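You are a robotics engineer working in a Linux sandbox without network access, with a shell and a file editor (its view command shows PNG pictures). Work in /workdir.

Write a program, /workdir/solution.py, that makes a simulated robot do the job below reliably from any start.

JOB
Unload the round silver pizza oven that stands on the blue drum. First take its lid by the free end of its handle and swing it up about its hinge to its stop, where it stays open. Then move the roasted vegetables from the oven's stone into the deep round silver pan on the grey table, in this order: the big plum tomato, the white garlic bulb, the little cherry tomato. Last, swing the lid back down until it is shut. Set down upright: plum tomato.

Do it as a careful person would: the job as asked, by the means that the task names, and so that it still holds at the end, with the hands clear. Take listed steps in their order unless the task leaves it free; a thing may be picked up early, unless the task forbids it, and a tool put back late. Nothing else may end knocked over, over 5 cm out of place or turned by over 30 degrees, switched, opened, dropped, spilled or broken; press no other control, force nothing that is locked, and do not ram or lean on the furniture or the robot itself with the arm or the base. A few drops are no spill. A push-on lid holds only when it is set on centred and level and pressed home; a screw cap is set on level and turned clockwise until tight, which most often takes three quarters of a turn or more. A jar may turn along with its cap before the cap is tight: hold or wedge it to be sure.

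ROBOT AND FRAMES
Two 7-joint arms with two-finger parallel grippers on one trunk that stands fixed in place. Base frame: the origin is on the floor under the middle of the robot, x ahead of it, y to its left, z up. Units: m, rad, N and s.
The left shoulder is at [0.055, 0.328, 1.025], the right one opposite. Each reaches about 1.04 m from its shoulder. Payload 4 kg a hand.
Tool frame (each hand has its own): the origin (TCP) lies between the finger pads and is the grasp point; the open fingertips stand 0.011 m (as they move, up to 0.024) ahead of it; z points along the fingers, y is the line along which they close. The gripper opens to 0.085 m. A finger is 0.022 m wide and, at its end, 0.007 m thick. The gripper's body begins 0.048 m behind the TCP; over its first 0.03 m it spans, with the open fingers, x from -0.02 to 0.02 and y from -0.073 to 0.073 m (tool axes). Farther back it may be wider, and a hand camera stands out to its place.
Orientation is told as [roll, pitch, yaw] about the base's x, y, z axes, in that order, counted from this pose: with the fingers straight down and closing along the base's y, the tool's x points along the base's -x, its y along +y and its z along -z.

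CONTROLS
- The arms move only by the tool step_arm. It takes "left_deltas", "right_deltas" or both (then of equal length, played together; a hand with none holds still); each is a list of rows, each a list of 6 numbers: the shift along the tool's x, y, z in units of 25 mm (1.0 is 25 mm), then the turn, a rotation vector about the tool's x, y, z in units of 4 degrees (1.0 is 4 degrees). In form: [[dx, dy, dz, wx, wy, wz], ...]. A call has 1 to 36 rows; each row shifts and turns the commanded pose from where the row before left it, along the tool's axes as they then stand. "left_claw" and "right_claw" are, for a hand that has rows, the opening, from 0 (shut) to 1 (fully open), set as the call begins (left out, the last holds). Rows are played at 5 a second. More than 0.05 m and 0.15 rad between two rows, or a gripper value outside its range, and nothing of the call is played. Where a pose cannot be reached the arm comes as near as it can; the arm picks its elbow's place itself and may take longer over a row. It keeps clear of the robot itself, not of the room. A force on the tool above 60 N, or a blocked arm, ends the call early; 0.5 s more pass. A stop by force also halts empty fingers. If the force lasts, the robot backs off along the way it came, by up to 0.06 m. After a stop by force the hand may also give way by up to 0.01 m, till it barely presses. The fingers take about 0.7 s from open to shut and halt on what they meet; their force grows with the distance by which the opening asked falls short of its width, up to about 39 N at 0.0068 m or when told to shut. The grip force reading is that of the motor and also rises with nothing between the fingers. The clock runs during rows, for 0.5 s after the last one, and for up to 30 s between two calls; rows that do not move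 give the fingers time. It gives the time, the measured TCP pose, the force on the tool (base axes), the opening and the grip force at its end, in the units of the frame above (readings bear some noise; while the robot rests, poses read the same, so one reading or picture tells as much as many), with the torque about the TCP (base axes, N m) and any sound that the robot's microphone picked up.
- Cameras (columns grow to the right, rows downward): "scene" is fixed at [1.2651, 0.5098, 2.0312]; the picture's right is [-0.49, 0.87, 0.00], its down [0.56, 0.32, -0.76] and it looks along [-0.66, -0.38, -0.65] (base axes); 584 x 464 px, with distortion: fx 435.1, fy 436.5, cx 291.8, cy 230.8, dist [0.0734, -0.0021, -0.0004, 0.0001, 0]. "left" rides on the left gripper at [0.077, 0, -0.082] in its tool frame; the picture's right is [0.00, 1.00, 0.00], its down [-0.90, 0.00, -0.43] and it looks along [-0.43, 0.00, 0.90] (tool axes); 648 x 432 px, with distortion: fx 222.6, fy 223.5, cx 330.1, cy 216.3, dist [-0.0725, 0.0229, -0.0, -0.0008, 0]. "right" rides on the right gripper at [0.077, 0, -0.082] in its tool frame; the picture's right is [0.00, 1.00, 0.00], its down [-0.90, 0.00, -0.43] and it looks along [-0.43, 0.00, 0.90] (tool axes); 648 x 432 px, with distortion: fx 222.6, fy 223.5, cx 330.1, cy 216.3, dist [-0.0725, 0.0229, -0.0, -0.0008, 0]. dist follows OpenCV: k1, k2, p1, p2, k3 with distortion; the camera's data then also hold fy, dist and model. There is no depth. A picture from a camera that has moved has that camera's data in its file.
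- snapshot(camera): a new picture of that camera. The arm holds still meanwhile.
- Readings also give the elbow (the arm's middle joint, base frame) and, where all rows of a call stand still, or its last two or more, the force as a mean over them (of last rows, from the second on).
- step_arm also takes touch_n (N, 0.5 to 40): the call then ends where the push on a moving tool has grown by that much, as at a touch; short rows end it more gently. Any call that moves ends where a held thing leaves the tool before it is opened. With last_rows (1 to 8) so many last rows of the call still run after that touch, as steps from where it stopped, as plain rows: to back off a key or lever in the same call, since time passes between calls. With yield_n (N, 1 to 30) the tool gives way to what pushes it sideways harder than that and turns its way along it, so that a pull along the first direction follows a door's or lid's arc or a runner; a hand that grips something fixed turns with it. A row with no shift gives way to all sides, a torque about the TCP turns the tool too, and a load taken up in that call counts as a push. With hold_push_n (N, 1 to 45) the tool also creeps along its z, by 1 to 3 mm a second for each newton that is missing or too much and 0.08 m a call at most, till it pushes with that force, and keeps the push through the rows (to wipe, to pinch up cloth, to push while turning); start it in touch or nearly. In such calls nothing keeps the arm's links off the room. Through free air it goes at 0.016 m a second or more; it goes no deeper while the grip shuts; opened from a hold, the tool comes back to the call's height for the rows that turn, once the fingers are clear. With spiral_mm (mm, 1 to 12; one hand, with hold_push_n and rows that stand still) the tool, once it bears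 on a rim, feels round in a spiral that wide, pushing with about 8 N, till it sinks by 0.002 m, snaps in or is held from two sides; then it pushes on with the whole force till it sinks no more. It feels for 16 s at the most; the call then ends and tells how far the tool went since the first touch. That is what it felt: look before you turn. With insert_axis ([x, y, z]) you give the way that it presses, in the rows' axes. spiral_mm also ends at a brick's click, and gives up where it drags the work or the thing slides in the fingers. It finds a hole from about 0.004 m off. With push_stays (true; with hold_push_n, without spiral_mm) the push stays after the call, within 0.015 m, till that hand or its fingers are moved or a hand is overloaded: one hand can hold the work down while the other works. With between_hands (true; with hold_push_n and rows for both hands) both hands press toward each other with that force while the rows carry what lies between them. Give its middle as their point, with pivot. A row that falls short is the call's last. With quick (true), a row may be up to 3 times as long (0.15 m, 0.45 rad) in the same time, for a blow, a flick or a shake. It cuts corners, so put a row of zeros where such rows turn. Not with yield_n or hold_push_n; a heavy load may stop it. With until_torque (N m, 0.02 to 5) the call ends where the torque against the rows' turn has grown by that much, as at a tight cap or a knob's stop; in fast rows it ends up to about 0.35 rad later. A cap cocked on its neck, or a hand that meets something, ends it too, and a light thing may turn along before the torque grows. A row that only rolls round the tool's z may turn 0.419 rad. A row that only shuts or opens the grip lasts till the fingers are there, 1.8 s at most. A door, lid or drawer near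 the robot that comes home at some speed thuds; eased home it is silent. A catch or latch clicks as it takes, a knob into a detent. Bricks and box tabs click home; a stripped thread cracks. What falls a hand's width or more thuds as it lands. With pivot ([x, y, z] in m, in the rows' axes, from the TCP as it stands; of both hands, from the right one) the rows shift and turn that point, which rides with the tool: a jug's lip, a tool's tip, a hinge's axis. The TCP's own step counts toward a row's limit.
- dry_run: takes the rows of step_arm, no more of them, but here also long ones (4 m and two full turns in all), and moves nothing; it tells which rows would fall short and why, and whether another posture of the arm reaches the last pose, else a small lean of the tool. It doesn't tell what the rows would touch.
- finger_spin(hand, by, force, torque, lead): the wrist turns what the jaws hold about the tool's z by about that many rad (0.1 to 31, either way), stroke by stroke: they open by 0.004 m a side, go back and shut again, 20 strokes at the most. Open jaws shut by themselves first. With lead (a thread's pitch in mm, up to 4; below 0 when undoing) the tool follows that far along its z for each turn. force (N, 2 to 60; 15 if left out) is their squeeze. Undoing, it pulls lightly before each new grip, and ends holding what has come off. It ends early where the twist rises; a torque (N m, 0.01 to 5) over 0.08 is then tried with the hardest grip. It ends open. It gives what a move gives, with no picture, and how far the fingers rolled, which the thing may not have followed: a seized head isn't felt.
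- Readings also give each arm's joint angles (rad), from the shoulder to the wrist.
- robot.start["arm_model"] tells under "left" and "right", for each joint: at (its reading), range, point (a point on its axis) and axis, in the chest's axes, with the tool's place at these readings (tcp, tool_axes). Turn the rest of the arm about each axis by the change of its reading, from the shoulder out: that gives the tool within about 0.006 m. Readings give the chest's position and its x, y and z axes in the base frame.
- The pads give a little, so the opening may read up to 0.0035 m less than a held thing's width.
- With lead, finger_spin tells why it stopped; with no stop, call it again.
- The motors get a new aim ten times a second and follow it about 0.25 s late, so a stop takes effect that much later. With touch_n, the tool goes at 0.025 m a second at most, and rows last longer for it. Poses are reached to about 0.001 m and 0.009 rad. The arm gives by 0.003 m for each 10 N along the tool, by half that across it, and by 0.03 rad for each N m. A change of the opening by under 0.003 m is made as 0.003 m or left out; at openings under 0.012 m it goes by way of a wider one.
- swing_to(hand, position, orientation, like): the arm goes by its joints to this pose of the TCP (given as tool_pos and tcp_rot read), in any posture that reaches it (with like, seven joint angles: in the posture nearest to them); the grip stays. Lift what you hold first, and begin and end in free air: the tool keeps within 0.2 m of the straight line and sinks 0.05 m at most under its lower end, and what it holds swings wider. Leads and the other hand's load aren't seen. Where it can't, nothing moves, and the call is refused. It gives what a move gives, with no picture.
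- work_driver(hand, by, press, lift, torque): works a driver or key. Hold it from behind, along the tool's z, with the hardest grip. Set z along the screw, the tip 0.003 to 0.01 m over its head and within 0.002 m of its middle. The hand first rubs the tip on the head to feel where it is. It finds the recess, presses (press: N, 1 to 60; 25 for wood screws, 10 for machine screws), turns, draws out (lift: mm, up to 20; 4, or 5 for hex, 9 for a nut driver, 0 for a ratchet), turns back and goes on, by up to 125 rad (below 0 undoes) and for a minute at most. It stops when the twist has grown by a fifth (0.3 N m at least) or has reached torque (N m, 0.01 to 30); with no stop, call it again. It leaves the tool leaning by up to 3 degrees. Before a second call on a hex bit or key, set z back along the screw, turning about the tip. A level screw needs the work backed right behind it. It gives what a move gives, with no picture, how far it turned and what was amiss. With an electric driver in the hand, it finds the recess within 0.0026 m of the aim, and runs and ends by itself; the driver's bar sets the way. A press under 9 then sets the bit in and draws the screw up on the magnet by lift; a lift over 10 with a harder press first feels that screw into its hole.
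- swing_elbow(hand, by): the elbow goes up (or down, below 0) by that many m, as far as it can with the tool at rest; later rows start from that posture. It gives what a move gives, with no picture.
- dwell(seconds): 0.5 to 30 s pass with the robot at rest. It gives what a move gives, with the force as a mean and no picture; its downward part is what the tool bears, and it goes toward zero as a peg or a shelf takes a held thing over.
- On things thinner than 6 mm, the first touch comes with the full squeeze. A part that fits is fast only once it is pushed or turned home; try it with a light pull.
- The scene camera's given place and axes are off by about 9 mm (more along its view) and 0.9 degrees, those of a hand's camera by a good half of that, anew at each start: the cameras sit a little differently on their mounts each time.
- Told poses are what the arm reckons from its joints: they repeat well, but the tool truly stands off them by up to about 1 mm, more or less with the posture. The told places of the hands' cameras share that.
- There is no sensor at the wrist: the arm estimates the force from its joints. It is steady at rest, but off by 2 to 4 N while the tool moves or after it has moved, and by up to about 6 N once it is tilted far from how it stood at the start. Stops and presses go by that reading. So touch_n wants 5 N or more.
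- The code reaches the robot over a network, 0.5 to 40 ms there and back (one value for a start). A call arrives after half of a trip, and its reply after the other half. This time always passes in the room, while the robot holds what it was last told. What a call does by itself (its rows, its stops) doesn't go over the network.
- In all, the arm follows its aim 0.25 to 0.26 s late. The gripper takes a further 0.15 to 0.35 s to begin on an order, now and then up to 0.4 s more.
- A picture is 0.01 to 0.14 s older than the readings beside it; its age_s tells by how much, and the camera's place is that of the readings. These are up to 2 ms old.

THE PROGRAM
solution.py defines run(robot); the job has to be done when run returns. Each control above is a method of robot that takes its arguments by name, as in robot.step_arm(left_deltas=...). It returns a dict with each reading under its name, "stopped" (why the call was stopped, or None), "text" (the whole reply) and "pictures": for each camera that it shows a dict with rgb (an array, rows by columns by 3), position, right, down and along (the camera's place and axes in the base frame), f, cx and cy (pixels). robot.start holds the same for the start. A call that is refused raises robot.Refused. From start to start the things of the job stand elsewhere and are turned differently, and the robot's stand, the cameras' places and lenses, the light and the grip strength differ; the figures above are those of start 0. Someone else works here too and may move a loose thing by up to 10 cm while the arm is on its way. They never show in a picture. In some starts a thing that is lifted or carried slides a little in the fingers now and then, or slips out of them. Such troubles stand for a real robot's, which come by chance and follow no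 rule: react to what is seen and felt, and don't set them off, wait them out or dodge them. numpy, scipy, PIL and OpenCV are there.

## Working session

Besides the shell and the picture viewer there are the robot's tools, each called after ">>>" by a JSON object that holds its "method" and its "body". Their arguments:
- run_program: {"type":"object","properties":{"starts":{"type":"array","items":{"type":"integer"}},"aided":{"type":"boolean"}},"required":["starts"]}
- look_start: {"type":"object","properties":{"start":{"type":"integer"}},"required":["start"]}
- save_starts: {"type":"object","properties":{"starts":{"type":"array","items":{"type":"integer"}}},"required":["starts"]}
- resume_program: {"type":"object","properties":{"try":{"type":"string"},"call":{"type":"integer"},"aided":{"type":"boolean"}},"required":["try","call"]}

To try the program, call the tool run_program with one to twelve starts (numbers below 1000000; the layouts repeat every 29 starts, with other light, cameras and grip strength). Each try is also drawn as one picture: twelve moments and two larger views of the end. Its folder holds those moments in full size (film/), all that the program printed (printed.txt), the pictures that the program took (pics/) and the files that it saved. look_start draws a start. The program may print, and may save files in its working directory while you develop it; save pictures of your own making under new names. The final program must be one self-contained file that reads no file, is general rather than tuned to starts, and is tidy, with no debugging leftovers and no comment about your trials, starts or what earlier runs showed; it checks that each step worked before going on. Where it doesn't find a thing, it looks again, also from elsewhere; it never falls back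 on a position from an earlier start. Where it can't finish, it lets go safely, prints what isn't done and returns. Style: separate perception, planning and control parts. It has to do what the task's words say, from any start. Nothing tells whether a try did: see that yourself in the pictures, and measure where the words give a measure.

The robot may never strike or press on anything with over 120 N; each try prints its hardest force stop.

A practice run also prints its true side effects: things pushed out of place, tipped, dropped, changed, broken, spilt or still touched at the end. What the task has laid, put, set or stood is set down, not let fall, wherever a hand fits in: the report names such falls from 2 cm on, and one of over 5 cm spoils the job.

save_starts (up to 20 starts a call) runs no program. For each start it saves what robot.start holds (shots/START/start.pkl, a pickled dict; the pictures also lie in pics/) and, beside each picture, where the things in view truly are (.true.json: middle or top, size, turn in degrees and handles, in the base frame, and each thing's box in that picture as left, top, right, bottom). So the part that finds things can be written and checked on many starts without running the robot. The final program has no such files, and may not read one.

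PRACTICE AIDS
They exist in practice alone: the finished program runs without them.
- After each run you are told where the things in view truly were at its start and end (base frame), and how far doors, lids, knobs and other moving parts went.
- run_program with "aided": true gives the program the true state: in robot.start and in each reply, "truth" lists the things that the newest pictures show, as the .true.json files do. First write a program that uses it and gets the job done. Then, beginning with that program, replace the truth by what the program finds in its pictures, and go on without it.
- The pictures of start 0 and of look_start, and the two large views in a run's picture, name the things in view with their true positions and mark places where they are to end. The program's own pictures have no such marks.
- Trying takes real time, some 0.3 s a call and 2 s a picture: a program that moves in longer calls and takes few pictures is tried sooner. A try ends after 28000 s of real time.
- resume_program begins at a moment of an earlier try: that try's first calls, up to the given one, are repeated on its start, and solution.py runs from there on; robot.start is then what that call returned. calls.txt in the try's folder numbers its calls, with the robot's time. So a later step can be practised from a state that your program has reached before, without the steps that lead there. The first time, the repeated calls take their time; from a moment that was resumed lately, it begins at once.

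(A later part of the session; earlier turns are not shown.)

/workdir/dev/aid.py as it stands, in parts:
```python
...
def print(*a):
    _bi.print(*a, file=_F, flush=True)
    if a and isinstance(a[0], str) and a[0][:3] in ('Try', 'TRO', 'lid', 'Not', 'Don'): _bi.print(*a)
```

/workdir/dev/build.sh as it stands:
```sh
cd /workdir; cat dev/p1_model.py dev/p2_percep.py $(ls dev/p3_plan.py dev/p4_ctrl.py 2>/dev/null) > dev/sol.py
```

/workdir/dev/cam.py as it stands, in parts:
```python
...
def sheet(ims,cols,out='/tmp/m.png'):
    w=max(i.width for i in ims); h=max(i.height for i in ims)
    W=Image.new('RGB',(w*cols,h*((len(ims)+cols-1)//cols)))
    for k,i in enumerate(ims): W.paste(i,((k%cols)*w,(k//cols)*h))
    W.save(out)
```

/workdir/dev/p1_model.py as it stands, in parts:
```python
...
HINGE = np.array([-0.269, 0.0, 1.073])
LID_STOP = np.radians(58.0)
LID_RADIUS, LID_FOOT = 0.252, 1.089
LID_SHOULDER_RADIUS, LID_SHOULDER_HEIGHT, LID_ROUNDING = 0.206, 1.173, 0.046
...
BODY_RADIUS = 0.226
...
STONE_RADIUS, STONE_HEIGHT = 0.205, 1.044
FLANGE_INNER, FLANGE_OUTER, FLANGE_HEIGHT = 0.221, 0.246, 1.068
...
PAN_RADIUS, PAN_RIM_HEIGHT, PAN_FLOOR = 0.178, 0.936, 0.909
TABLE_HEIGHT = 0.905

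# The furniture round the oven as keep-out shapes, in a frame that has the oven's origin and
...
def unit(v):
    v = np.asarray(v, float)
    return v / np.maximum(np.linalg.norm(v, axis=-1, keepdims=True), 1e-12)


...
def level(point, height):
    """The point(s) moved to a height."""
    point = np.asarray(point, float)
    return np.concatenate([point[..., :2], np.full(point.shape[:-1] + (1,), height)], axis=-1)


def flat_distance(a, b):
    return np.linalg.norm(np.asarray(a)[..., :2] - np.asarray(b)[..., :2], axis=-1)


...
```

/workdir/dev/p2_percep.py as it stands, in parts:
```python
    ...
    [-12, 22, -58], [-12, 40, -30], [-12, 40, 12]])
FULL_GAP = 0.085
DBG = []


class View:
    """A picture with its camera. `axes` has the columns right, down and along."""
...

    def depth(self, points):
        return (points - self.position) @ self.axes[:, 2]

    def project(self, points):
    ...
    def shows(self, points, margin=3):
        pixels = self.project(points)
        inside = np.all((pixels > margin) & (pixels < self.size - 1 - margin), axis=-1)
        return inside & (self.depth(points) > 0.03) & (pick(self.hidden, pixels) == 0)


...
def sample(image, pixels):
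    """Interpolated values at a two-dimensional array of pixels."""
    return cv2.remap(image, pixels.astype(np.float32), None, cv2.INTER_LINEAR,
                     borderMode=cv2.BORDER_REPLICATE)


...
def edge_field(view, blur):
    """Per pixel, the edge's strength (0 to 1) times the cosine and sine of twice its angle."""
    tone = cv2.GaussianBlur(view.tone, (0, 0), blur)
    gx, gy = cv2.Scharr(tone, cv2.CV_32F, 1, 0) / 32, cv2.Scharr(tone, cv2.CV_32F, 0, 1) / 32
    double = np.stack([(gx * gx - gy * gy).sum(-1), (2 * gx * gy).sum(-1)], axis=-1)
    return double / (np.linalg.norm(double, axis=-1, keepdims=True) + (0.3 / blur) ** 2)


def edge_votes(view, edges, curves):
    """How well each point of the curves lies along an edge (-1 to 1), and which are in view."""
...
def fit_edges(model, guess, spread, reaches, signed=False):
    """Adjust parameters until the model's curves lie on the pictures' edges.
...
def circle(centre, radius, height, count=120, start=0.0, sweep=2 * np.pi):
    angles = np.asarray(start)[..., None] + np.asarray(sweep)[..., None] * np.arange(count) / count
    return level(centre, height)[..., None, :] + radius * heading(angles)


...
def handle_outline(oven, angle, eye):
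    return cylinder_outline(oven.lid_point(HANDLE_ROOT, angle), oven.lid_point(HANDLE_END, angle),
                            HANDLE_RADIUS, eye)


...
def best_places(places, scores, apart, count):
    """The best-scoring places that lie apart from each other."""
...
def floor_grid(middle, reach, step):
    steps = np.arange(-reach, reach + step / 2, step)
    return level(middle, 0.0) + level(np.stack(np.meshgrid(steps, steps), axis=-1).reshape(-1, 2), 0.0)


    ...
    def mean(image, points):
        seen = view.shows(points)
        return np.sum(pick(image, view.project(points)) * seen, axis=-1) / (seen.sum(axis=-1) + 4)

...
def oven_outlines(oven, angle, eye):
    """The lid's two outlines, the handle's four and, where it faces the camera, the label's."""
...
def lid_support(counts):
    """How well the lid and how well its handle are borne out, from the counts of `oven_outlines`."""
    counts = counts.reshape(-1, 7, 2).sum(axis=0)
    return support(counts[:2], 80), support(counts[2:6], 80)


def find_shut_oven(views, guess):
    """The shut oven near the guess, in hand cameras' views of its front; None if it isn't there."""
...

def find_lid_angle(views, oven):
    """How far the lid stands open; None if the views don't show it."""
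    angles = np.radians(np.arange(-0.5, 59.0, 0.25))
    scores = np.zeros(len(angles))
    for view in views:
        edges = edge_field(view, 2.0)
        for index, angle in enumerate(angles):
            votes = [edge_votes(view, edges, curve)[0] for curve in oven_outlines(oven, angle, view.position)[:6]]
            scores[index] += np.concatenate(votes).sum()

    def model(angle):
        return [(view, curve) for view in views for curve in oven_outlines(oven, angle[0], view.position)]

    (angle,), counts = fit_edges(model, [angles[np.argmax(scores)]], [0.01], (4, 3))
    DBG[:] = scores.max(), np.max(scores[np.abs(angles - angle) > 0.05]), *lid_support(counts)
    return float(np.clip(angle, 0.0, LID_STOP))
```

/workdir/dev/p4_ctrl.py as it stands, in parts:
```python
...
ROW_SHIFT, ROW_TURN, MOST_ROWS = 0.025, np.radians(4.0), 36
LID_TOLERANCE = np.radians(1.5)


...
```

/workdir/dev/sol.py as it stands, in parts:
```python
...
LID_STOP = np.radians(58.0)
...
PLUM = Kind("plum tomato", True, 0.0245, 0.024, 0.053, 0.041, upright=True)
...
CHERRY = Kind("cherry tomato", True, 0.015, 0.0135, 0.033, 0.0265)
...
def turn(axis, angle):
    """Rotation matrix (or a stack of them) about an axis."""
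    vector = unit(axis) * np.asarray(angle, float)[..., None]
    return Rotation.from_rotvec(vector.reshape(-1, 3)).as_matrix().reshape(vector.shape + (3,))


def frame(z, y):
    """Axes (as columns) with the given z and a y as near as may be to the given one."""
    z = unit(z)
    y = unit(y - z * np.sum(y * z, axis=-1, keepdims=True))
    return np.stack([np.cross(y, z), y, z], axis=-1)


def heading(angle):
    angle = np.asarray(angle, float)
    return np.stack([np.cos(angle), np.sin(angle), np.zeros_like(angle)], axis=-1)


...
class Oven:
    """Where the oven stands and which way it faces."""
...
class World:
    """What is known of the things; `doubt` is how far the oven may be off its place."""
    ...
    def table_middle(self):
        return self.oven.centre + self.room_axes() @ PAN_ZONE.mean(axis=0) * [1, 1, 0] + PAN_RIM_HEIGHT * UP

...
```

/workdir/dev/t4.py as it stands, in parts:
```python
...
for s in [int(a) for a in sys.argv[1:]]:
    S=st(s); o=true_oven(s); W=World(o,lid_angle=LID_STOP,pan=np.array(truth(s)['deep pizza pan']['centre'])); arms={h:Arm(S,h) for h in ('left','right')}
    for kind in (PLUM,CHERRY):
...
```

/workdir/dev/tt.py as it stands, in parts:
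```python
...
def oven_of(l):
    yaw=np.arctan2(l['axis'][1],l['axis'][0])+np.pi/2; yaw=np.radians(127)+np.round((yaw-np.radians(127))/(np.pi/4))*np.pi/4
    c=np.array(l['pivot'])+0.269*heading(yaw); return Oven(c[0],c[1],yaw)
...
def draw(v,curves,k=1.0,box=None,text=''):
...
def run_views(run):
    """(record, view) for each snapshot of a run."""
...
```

```bash
cd /workdir/dev; python3 - <<'E'
s=open('p2_percep.py').read()
j=s.index('def find_lid_angle')
s=s[:j]+'''def find_lid_angle(views, oven):
    """How far the lid stands open; None if the views don't show its handle."""
    def model(values):
        return [(view, curve + values[1:]) for view in views
                for curve in oven_outlines(oven, values[0], view.position - values[1:])]

    edges = [edge_field(view, 1.6) for view in views]
    slack = floor_grid(np.zeros(3), 0.0045, 0.0015) @ oven.axes.T
    angles, scores = np.radians(np.arange(-0.4, 58.5, 0.2)), []
    for angle in angles:
        shifts = slack @ turn(oven.hinge_axis, angle).T
        scores.append(sum(edge_votes(view, field_of_view, np.array(handle_outline(oven, angle, view.position))
                                     + shifts[:, None, None])[0].sum(axis=(1, 2))
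                          for view, field_of_view in zip(views, edges)))
    scores, fits = np.array(scores), []
    for way, _ in best_places(heading(angles), scores.max(axis=1), 0.02, 4):
        index = np.argmax(heading(angles) @ way)
        start = [angles[index], *(turn(oven.hinge_axis, angles[index]) @ slack[np.argmax(scores[index])])]
        values, counts = fit_edges(model, start, [0.003] + [0.001] * 3, (3, 2))
        fits.append((*lid_support(counts), values[0], scores[index].max()))
    fits.sort(key=lambda fit: -(0.3 * fit[0] + fit[1]))
    lid, handle, angle, score = fits[0]
    DBG[:] = lid, handle, score, *np.array(fits[1])[[0, 1, 3]]
    return float(np.clip(angle, 0.0, LID_STOP))
'''
open('p2_percep.py','w').write(s)
E
sh build.sh
cat > t6.py <<'E'
from tt import *
import sol
rng=np.random.default_rng(0); ims=[]; R=[]
for r in sorted(glob.glob('/workdir/runs/*/views.pkl')):
    r=r.split('/')[-2]
    L=list(run_views(r)); d,v0=L[0]; T=oven_of(d['T']['pizza oven lid'])
    o=find_shut_oven([v0],Oven(*(T.place+rng.uniform(-1,1,3)*[.04,.04,.07]))); a=0
    for d,v in L:
        if 'pizza oven lid' in d['T']: a=np.radians(d['T']['pizza oven lid']['now'])
        if d['camera']=='scene': continue
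        f=find_lid_angle([v],o); vis=v.shows(np.array(handle_outline(T,a,v.position))).mean()
        R.append((r,d['n'],d['stack'][3],round(np.degrees(a),1),round(np.degrees(f),1),round(vis,2),np.round(sol.DBG,2)))
pickle.dump(R,open('/tmp/R.pkl','wb'))
print('visible:')
for x in R:
    if x[5]>.6 and (abs(x[3]-x[4])>.6 or x[6][1]<.7): print(*x)
print(sum(x[5]>.6 for x in R),'wrong:')
for x in R:
    if abs(x[3]-x[4])>.6 and x[6][1]>.45: print(*x)
E
time python3 t6.py
```

```text
visible:
018_start3 46 _run 57.8 58.0 1.0 [ 0.2   0.48 21.02  0.04  0.42  9.8 ]
018_start9 40 _run 57.8 58.0 1.0 [ 0.46  0.43 29.05  0.21  0.44 22.4 ]
019_start32 20 swing_lid -0.0 0.0 0.7 [ 0.15  0.68 33.62  0.01  0.22  5.94]
019_start32 122 work_handle 57.8 57.6 1.0 [ 0.01  0.68 25.6   0.06  0.43  6.41]
57 wrong:
015_start7 43 look_at 57.8 23.6 0.0 [ 0.02  0.55 17.9   0.    0.46 18.47]
015_start9 45 look_at 57.7 2.4 0.0 [ 0.    0.47 15.54  0.    0.43 21.59]
019_start32 115 set_down 57.8 0.0 0.0 [ 0.    0.5  10.78  0.    0.19  5.81]
real	2m26.209s
user	2m25.756s
sys	0m0.596s
```

```bash
cd /workdir/dev; python3 - <<'E'
s=open('p2_percep.py').read()
j=s.index('def find_lid_angle')
s=s[:j]+'''def find_lid_angle(views, oven, expected):
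    """How far the lid stands open; None if the views don't show that clearly."""
    def model(values):
        return [(view, curve + values[1:]) for view in views
                for curve in oven_outlines(oven, values[0], view.position - values[1:])]

    angles = np.radians(np.arange(-0.4, 58.5, 0.2))
    slacks = floor_grid(np.zeros(3), 0.0045, 0.0015) @ np.swapaxes(turn(oven.hinge_axis, angles) @ oven.axes, 1, 2)
    scores = np.zeros(slacks.shape[:2])
    for view in views:
        edges = edge_field(view, 1.6)
        for score, angle, shifts in zip(scores, angles, slacks):
            curves = oven_outlines(oven, angle, view.position)
            score += edge_votes(view, edges, curves[2:6] + shifts[:, None, None])[0].sum(axis=(1, 2))
            score += 0.3 * sum(edge_votes(view, edges, curve)[0].sum() for curve in curves[:2])
    fits = []
    for way, _ in best_places(heading(angles), scores.max(axis=1), 0.02, 4):
        index = np.argmax(heading(angles) @ way)
        values, counts = fit_edges(model, [angles[index], *slacks[index, np.argmax(scores[index])]],
                                   [0.003, 0.001, 0.001, 0.001], (3, 2))
        lid, handle = lid_support(counts)
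        fits.append((handle + 0.5 * lid + 0.15 * (abs(values[0] - expected) < LID_TOLERANCE), values[0]))
    evidence, angle = max(fits)
    DBG[:] = evidence,
    return float(np.clip(angle, 0.0, LID_STOP)) if evidence > 0.66 else None
'''
open('p2_percep.py','w').write(s)
s=open('p4_ctrl.py').read(); s=s.replace('LID_TOLERANCE = np.radians(1.5)\n',''); open('p4_ctrl.py','w').write(s)
s=open('p1_model.py').read(); s=s.replace('LID_STOP = np.radians(58.0)\n','LID_STOP, LID_TOLERANCE = np.radians(58.0), np.radians(1.5)\n'); open('p1_model.py','w').write(s)
E
sh build.sh
cat >> tt.py <<'E'

def all_views(pattern='*'):
    for r in sorted(glob.glob(f'/workdir/runs/{pattern}/views.pkl')):
        r=r.split('/')[-2]; K={}
        for d,v in run_views(r):
            K.update(d['T']); d['K']=dict(K); d['run']=r
            if d['camera']!='scene': yield d,v
def crop(v,c,r,curves=(),text='',size=160):
    p=v.project(np.array(c)); h=max(r*v.focal[0]/np.linalg.norm(np.array(c)-v.position)*2.0,12)
    return draw(v,curves,size/(2*h),box=(p[0]-h,p[1]-h,p[0]+h,p[1]+h),text=text)
E
cat > t.py <<'E'
from tt import *
ims=[]
for d,v in all_views():
    t=d['T'].get(sys.argv[1])
    if t and d['run'][:3]!='007': ims.append(crop(v,t['centre'],t.get('size',[.05])[0]/2,text=f"{d['run'][9:]} {d['n']} {t['centre'][2]}"))
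print(len(ims),t); sheet(ims[:96],12)
E
python3 t.py 'garlic bulb'
```

```text
91 None
```

View /tmp/m.png

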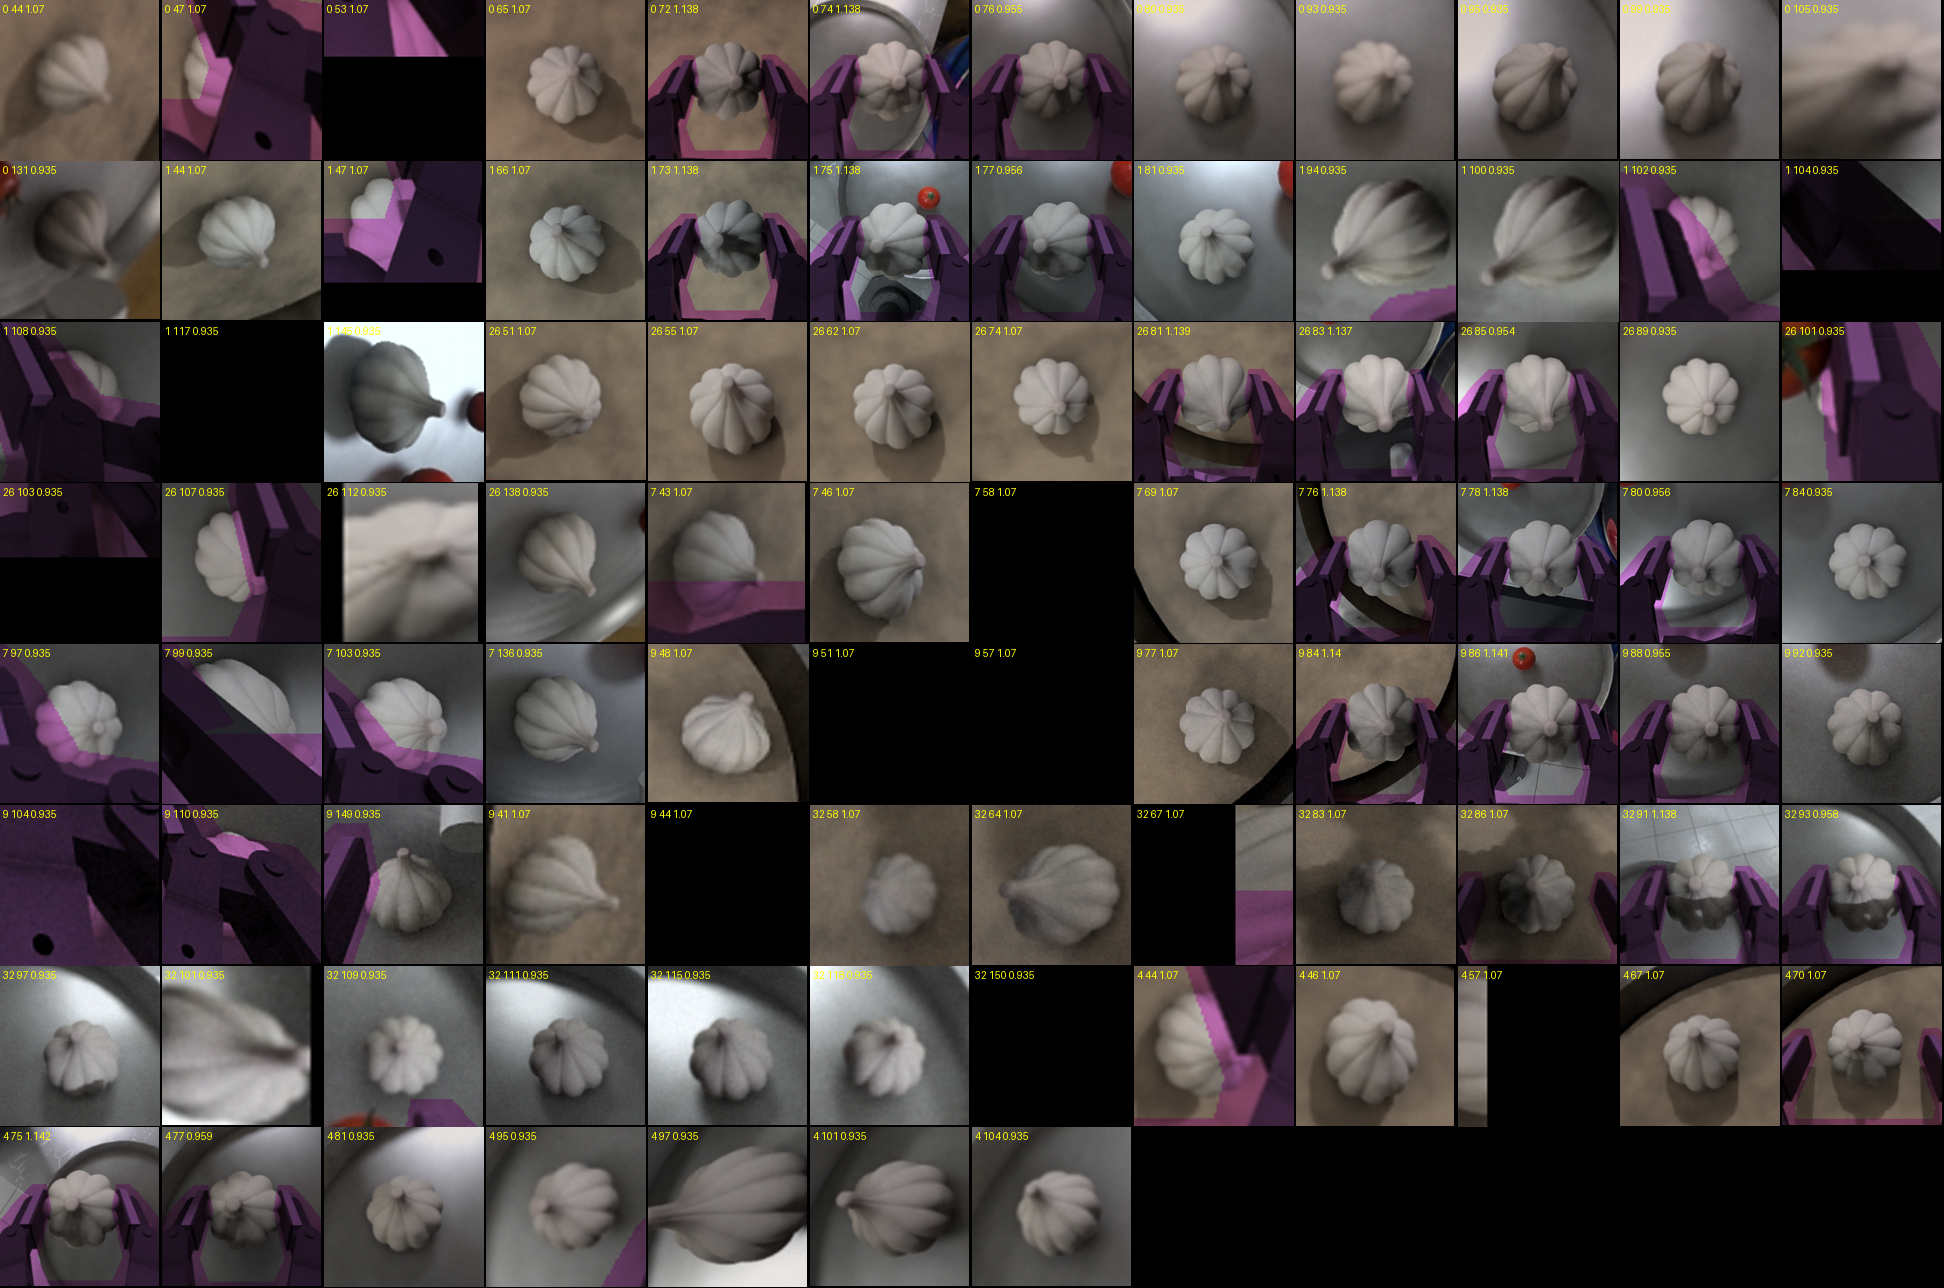

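```bash
cd /workdir/dev; cat > t.py <<'E'
from tt import *
ims=[]
for kind in (PLUM,CHERRY):
  J=[]
  for d,v in all_views():
    t=d['T'].get(kind.name)
    if t and d['run'][:3]!='007' and v.shows(np.array(t['centre']),15):
        c=np.array(t['centre']); ax=frame(c-v.position,np.array([.3,.5,.1])); a=np.linspace(0,6.28,16)[:,None]; r=kind.radius/np.sqrt(1-(kind.radius/np.linalg.norm(c-v.position))**2)
        J.append(crop(v,c,kind.radius*.8,[(c+r*(np.cos(a)*ax[:,0]+np.sin(a)*ax[:,1]),'cyan')],text=f"{d['run'][9:]} {d['n']} {t['centre'][2]}")); last=t
  print(len(J),last); ims+=[J[int(i)] for i in np.linspace(0,len(J)-1,36)]
sheet(ims,12)
E
python3 t.py
```

```text
92 {'name': 'plum tomato', 'centre': [0.514, 0.187, 0.933], 'corners': [[0.537, 0.182, 0.935], [0.52, 0.21, 0.935], [0.491, 0.193, 0.935], [0.509, 0.165, 0.935]], 'top_z': 0.961}
61 {'name': 'cherry tomato', 'centre': [0.611, 0.212, 0.923], 'size': [0.03, 0.03, 0.027], 'yaw': -106.0, 'tilt': 0, 'foot_top_z': [0.909, 0.936]}
```

View /tmp/m.png

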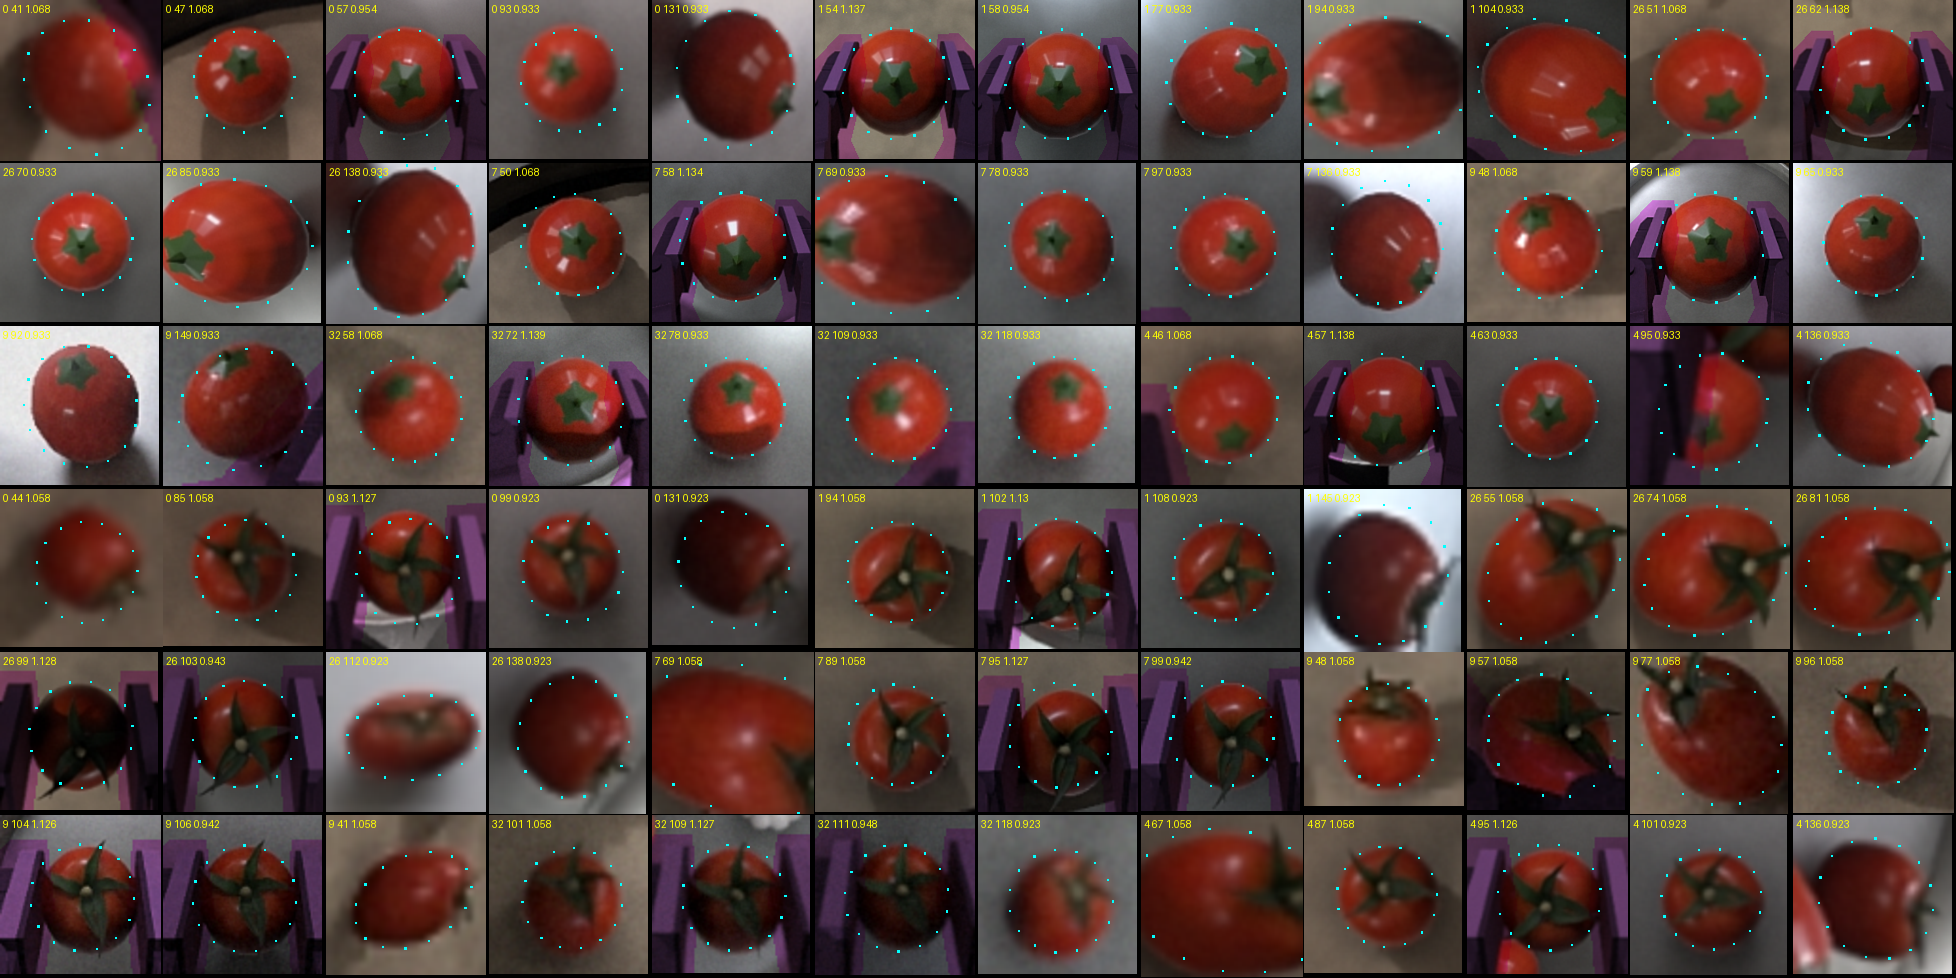

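```bash
cd /workdir/dev; python3 - <<'E'
s=open('p2_percep.py').read()
s=s.replace('''    def depth(self, points):''','''    def redrawn(self, centre, reach, pixel, axes=LOOKING_DOWN):
        """The surroundings of a point as an ideal camera with these axes would see them from here."""
        half = int(reach / pixel)
        steps = (np.arange(4 * half + 2) / 2 - 0.25 - half) * pixel
        points = centre + steps[None, :, None] * axes[:, 0] + steps[:, None, None] * axes[:, 1]
        local = (centre - self.position) @ axes / pixel
        rgb = cv2.resize(sample(self.rgb.astype(np.float32), self.project(points)), None, fx=0.5, fy=0.5,
                         interpolation=cv2.INTER_AREA)
        view = View(dict(rgb=rgb, position=self.position, right=axes[:, 0], down=axes[:, 1], along=axes[:, 2],
                         f=local[2], cx=half - local[0], cy=half - local[1]))
        points = points[::2, ::2]
        view.hidden[:] = ~self.shows(points) | (unit(points - self.position) @ axes[:, 2] < 0.35)
        return view

    def without(self, outline):
        """The view with whatever lies inside the outline marked as hidden."""
        view = copy.copy(self)
        view.hidden = self.hidden.copy()
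        if np.all(self.depth(outline) > 0.02):
            cv2.fillConvexPoly(view.hidden, cv2.convexHull(self.project(outline).round().astype(np.int32)), 1)
        return view

    def depth(self, points):''')
s=s.replace('FULL_GAP = 0.085\n','FULL_GAP = 0.085\nLOOKING_DOWN = np.diag([1.0, -1.0, -1.0])\n')
s+='''

def climb(score, starts, axes, steps):
    """The best-scoring point near any of the starts, found on ever finer grids in the plane of the axes."""
    results = []
    for point in starts:
        for step in steps:
            points = point + floor_grid(np.zeros(3), 3 * step, step) @ axes.T
            scores = score(points)
            point = points[np.argmax(scores)]
        results.append((scores.max(), point))
    return max(results, key=lambda result: result[0], default=(-np.inf, None))


def from_above(view, oven, centre, reach, pixel):
    """The level surroundings of a point, redrawn from above; what the oven covers counts as hidden."""
    above = view.redrawn(centre, reach, pixel)
    if centre[2] < STONE_HEIGHT and view.position[2] > FLANGE_HEIGHT + 0.02:
        return above.without(np.concatenate([circle(oven.centre, FLANGE_OUTER, FLANGE_HEIGHT),
                                             circle(oven.centre, BODY_RADIUS, centre[2])]))
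    return above.without(circle(oven.centre, FLANGE_OUTER, centre[2])) if centre[2] < STONE_HEIGHT else above


# ---- the pan ----

def find_pan(view, oven, guess, reach):
    """The middle of the pan's rim within reach of the guess, or None."""
    above = from_above(view, oven, level(guess, PAN_RIM_HEIGHT), reach + PAN_RADIUS + 0.02, 0.002)

    def rings(centres):
        return np.stack([circle(centres, *ring, 72) for ring in PAN_RINGS], axis=-3)

    def scorer(blur):
        edges = edge_field(above, blur)
        return lambda centres: edge_votes(above, edges, rings(centres))[0].sum(axis=(-1, -2))

    centres = level(floor_grid(guess, reach, 0.006), PAN_RIM_HEIGHT)
    centres = centres[flat_distance(centres, oven.centre) > 0.33]
    starts = [centre for centre, _ in best_places(centres, scorer(1.8)(centres), 0.02, 3)]
    _, centre = climb(scorer(1.0), starts, np.eye(3), (0.002, 0.0007))
    votes, shown = edge_votes(above, edge_field(above, 1.0), rings(centre))
    DBG[:] = *(votes.sum(axis=1) / np.maximum(shown.sum(axis=1), 1)), shown.mean()
    return centre
'''
open('p2_percep.py','w').write(s)
s=open('p1_model.py').read(); s=s.replace('TABLE_HEIGHT = 0.905\n','PAN_RINGS = ((PAN_RADIUS, PAN_RIM_HEIGHT), (0.155, PAN_FLOOR))     # radius and height of its visible edges\nTABLE_HEIGHT = 0.905\n'); open('p1_model.py','w').write(s)
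E
sh build.sh
cat > t.py <<'E'
from tt import *
from PIL import Image
# radial edge profile of the pan for several heights
H=np.arange(0.903,0.9411,0.001); Rr=np.arange(0.135,0.1901,0.0005); A=np.zeros((len(H),len(Rr))); ims=[]; n=0
for d,v in all_views('01*'):
    t=d['T'].get('deep pizza pan')
    if not t or 'pizza oven lid' not in d['K']: continue
    c=level(t['centre'],PAN_RIM_HEIGHT); o=oven_of(d['K']['pizza oven lid'])
    if v.position[2]<1.05: continue
    a=from_above(v,o,c,0.22,0.001)
    if a.shows(circle(c,.178,.936)).mean()<.6: continue
    e=edge_field(a,1.0); n+=1
    for i,h in enumerate(H): A[i]+=edge_votes(a,e,np.array([circle(c,r,h) for r in Rr]))[0].mean(1)
    if n%5==0 and len(ims)<7:
        a.rgb=a.rgb.astype(np.uint8); ims.append(draw(a,[(circle(c,*r,40),'lime') for r in PAN_RINGS],1.05))
A/=n; print(n,A.max())
for i in (6,29,31,33): print(H[i].round(3),[(round(float(Rr[j]),4),round(float(A[i,j]),2)) for j in range(1,len(Rr)-1) if A[i,j]>A[i,j-1] and A[i,j]>=A[i,j+1] and A[i,j]>.25])
ims.append(Image.fromarray((np.clip(A[::-1]/A.max(),0,1)**2*255).astype(np.uint8)).resize((444,156),Image.NEAREST).convert('RGB'))
sheet(ims,4)
E
python3 t.py
```

```text
53 0.41445913025101355
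0.909 []
0.932 [(0.1815, 0.41)]
0.934 [(0.1805, 0.41)]
0.936 [(0.1785, 0.41)]
```

View /tmp/m.png

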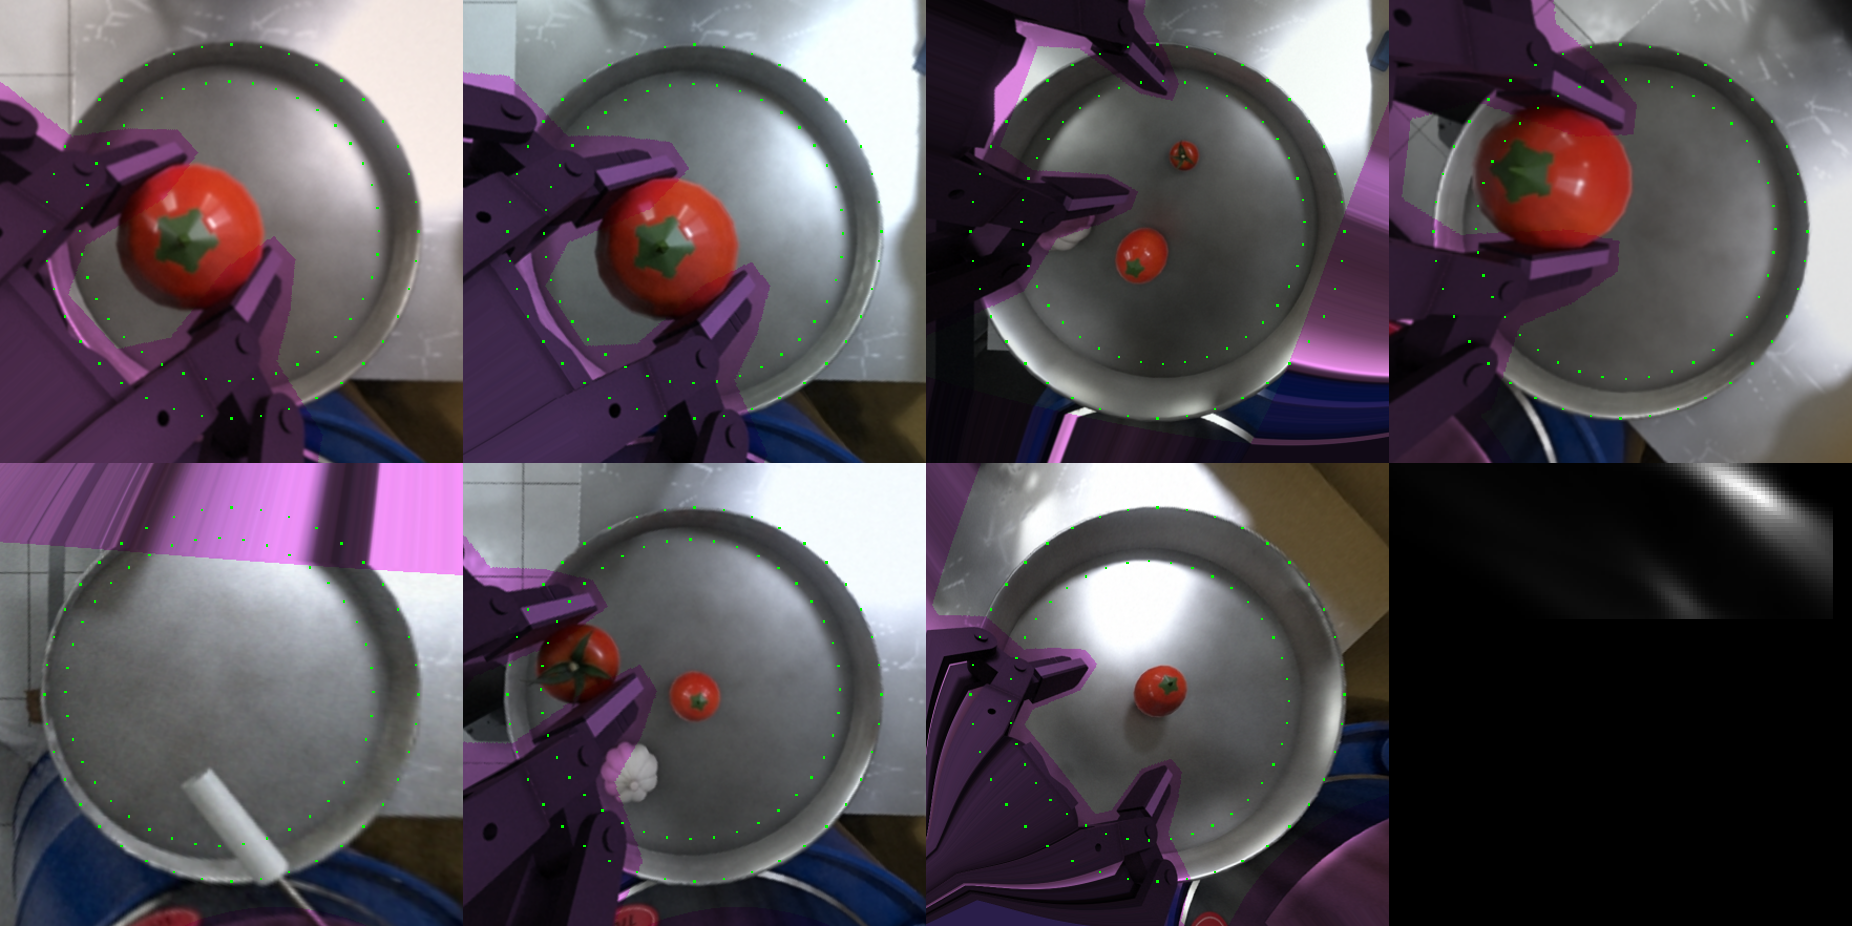

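```bash
cd /workdir/dev; sed -i 's/(0.155, PAN_FLOOR))/(0.164, PAN_FLOOR))/' p1_model.py; sh build.sh
cat > t7.py <<'E'
from tt import *
import sol
rng=np.random.default_rng(0); R=[]; t0=time.time()
for d,v in all_views(sys.argv[1] if len(sys.argv)>1 else '*'):
    t=d['K'].get('deep pizza pan')
    if not t or 'pizza oven lid' not in d['K']: continue
    c=level(t['centre'],PAN_RIM_HEIGHT); o=oven_of(d['K']['pizza oven lid'])
    if d['stack'][3] not in ('look_at','pick_up','inspect','set_down'): continue
    far=d['stack'][4]=='locate_pan'
    g=World(o).table_middle() if far else c+level(rng.uniform(-.07,.07,3),0)
    sol.DBG[:]=[]; p=find_pan(v,o,g,.3 if far else .13)
    R.append((d['run'],d['n'],d['stack'][3],-1 if p is None else round(flat_distance(p,c)*1000,1),np.round(sol.DBG,2)))
print(len(R),(time.time()-t0)/len(R))
ok=[x for x in R if 0<=x[3]<5]; print(len(ok),'errors',np.percentile([x[3] for x in ok],[50,90,100]))
f=lambda x:x[4][0]+.5*x[4][1]
print('weakest good'); [print(*x) for x in sorted(ok,key=lambda x:f(x)*x[4][2]**.5)[:8]]
print('strongest bad'); [print(*x) for x in sorted([x for x in R if x[3]>=5],key=lambda x:-f(x)*x[4][2]**.5)[:14]]
print('missed'); [print(*x) for x in R if x[3]<0 and x[2] in('inspect','set_down') and len(x[4])][:20]
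E
python3 t7.py
```

```text
161 0.19390489892189547
77 errors [2.8 4.6 4.9]
weakest good
019_start4 46 look_at 2.5 [0.81 0.38 0.08]
015_start0 72 set_down 0.4 [0.94 0.43 0.08]
019_start32 91 inspect 2.1 [0.46 0.14 0.38]
015_start9 48 look_at 4.8 [0.76 0.64 0.1 ]
015_start26 81 set_down 1.9 [0.9  0.47 0.11]
015_start26 74 pick_up 3.9 [0.77 0.56 0.13]
019_start4 70 pick_up 2.1 [0.79 0.04 0.31]
015_start7 56 set_down 3.4 [0.83 0.3  0.26]
strongest bad
015_start1 41 look_at 6.5 [0.76 0.4  1.  ]
015_start1 62 set_down 5.1 [0.77 0.54 0.72]
019_start32 56 look_at 7.7 [0.58 0.59 0.99]
015_start7 43 look_at 8.2 [0.69 0.33 0.99]
015_start1 102 set_down 5.4 [0.69 0.44 0.81]
015_start9 92 set_down 7.3 [0.69 0.54 0.72]
015_start1 81 set_down 7.5 [0.59 0.59 0.81]
015_start7 64 set_down 5.8 [0.8  0.35 0.66]
015_start0 3 look_at 6.5 [0.64 0.27 1.  ]
015_start1 58 set_down 6.2 [0.77 0.45 0.6 ]
007_start0 44 look_at 5.7 [0.58 0.35 1.  ]
019_start32 78 set_down 5.3 [0.82 0.18 0.68]
019_start32 72 inspect 6.5 [0.69 0.42 0.69]
015_start7 103 set_down 7.8 [0.68 0.4  0.72]
missed
```

```bash
cd /workdir/dev; sed -i 's/0<=x\[3\]<5\]/0<=x[3]<11]/; s/x\[3\]>=5\]/x[3]>=11]/' t7.py; python3 t7.py
```

```text
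161 0.1810060243428864
119 errors [ 4.2   7.88 10.3 ]
weakest good
019_start32 67 pick_up 9.7 [0.55 0.38 0.13]
019_start4 46 look_at 2.5 [0.81 0.38 0.08]
015_start0 65 pick_up 6.0 [0.9  0.3  0.09]
015_start0 72 set_down 0.4 [0.94 0.43 0.08]
019_start32 91 inspect 2.1 [0.46 0.14 0.38]
015_start9 102 set_down 5.6 [0.93 0.62 0.07]
015_start9 48 look_at 4.8 [0.76 0.64 0.1 ]
007_start0 185 look_at 5.7 [0.65 0.14 0.24]
strongest bad
015_start7 99 set_down 11.2 [0.77 0.55 0.35]
019_start32 64 pick_up 12.0 [0.68 0.29 0.37]
015_start26 85 set_down 11.2 [0.53 0.28 0.26]
015_start26 62 set_down 11.2 [0.91 0.57 0.08]
007_start0 147 look_at 59.6 [0.51 0.79 0.12]
019_start32 101 pick_up 31.9 [0.34 0.38 0.28]
019_start4 49 pick_up 29.3 [0.39 0.7  0.14]
015_start9 77 pick_up 32.8 [0.49 0.79 0.08]
007_start0 47 look_at 122.4 [0.42 0.34 0.17]
015_start26 55 pick_up 40.5 [0.31 0.9  0.1 ]
007_start0 109 look_at 123.3 [0.71 0.85 0.04]
015_start26 93 pick_up 180.1 [0.72 0.   0.06]
015_start7 89 pick_up 38.8 [0.77 0.84 0.02]
007_start0 133 look_at 120.2 [0.3  0.55 0.08]
missed
```

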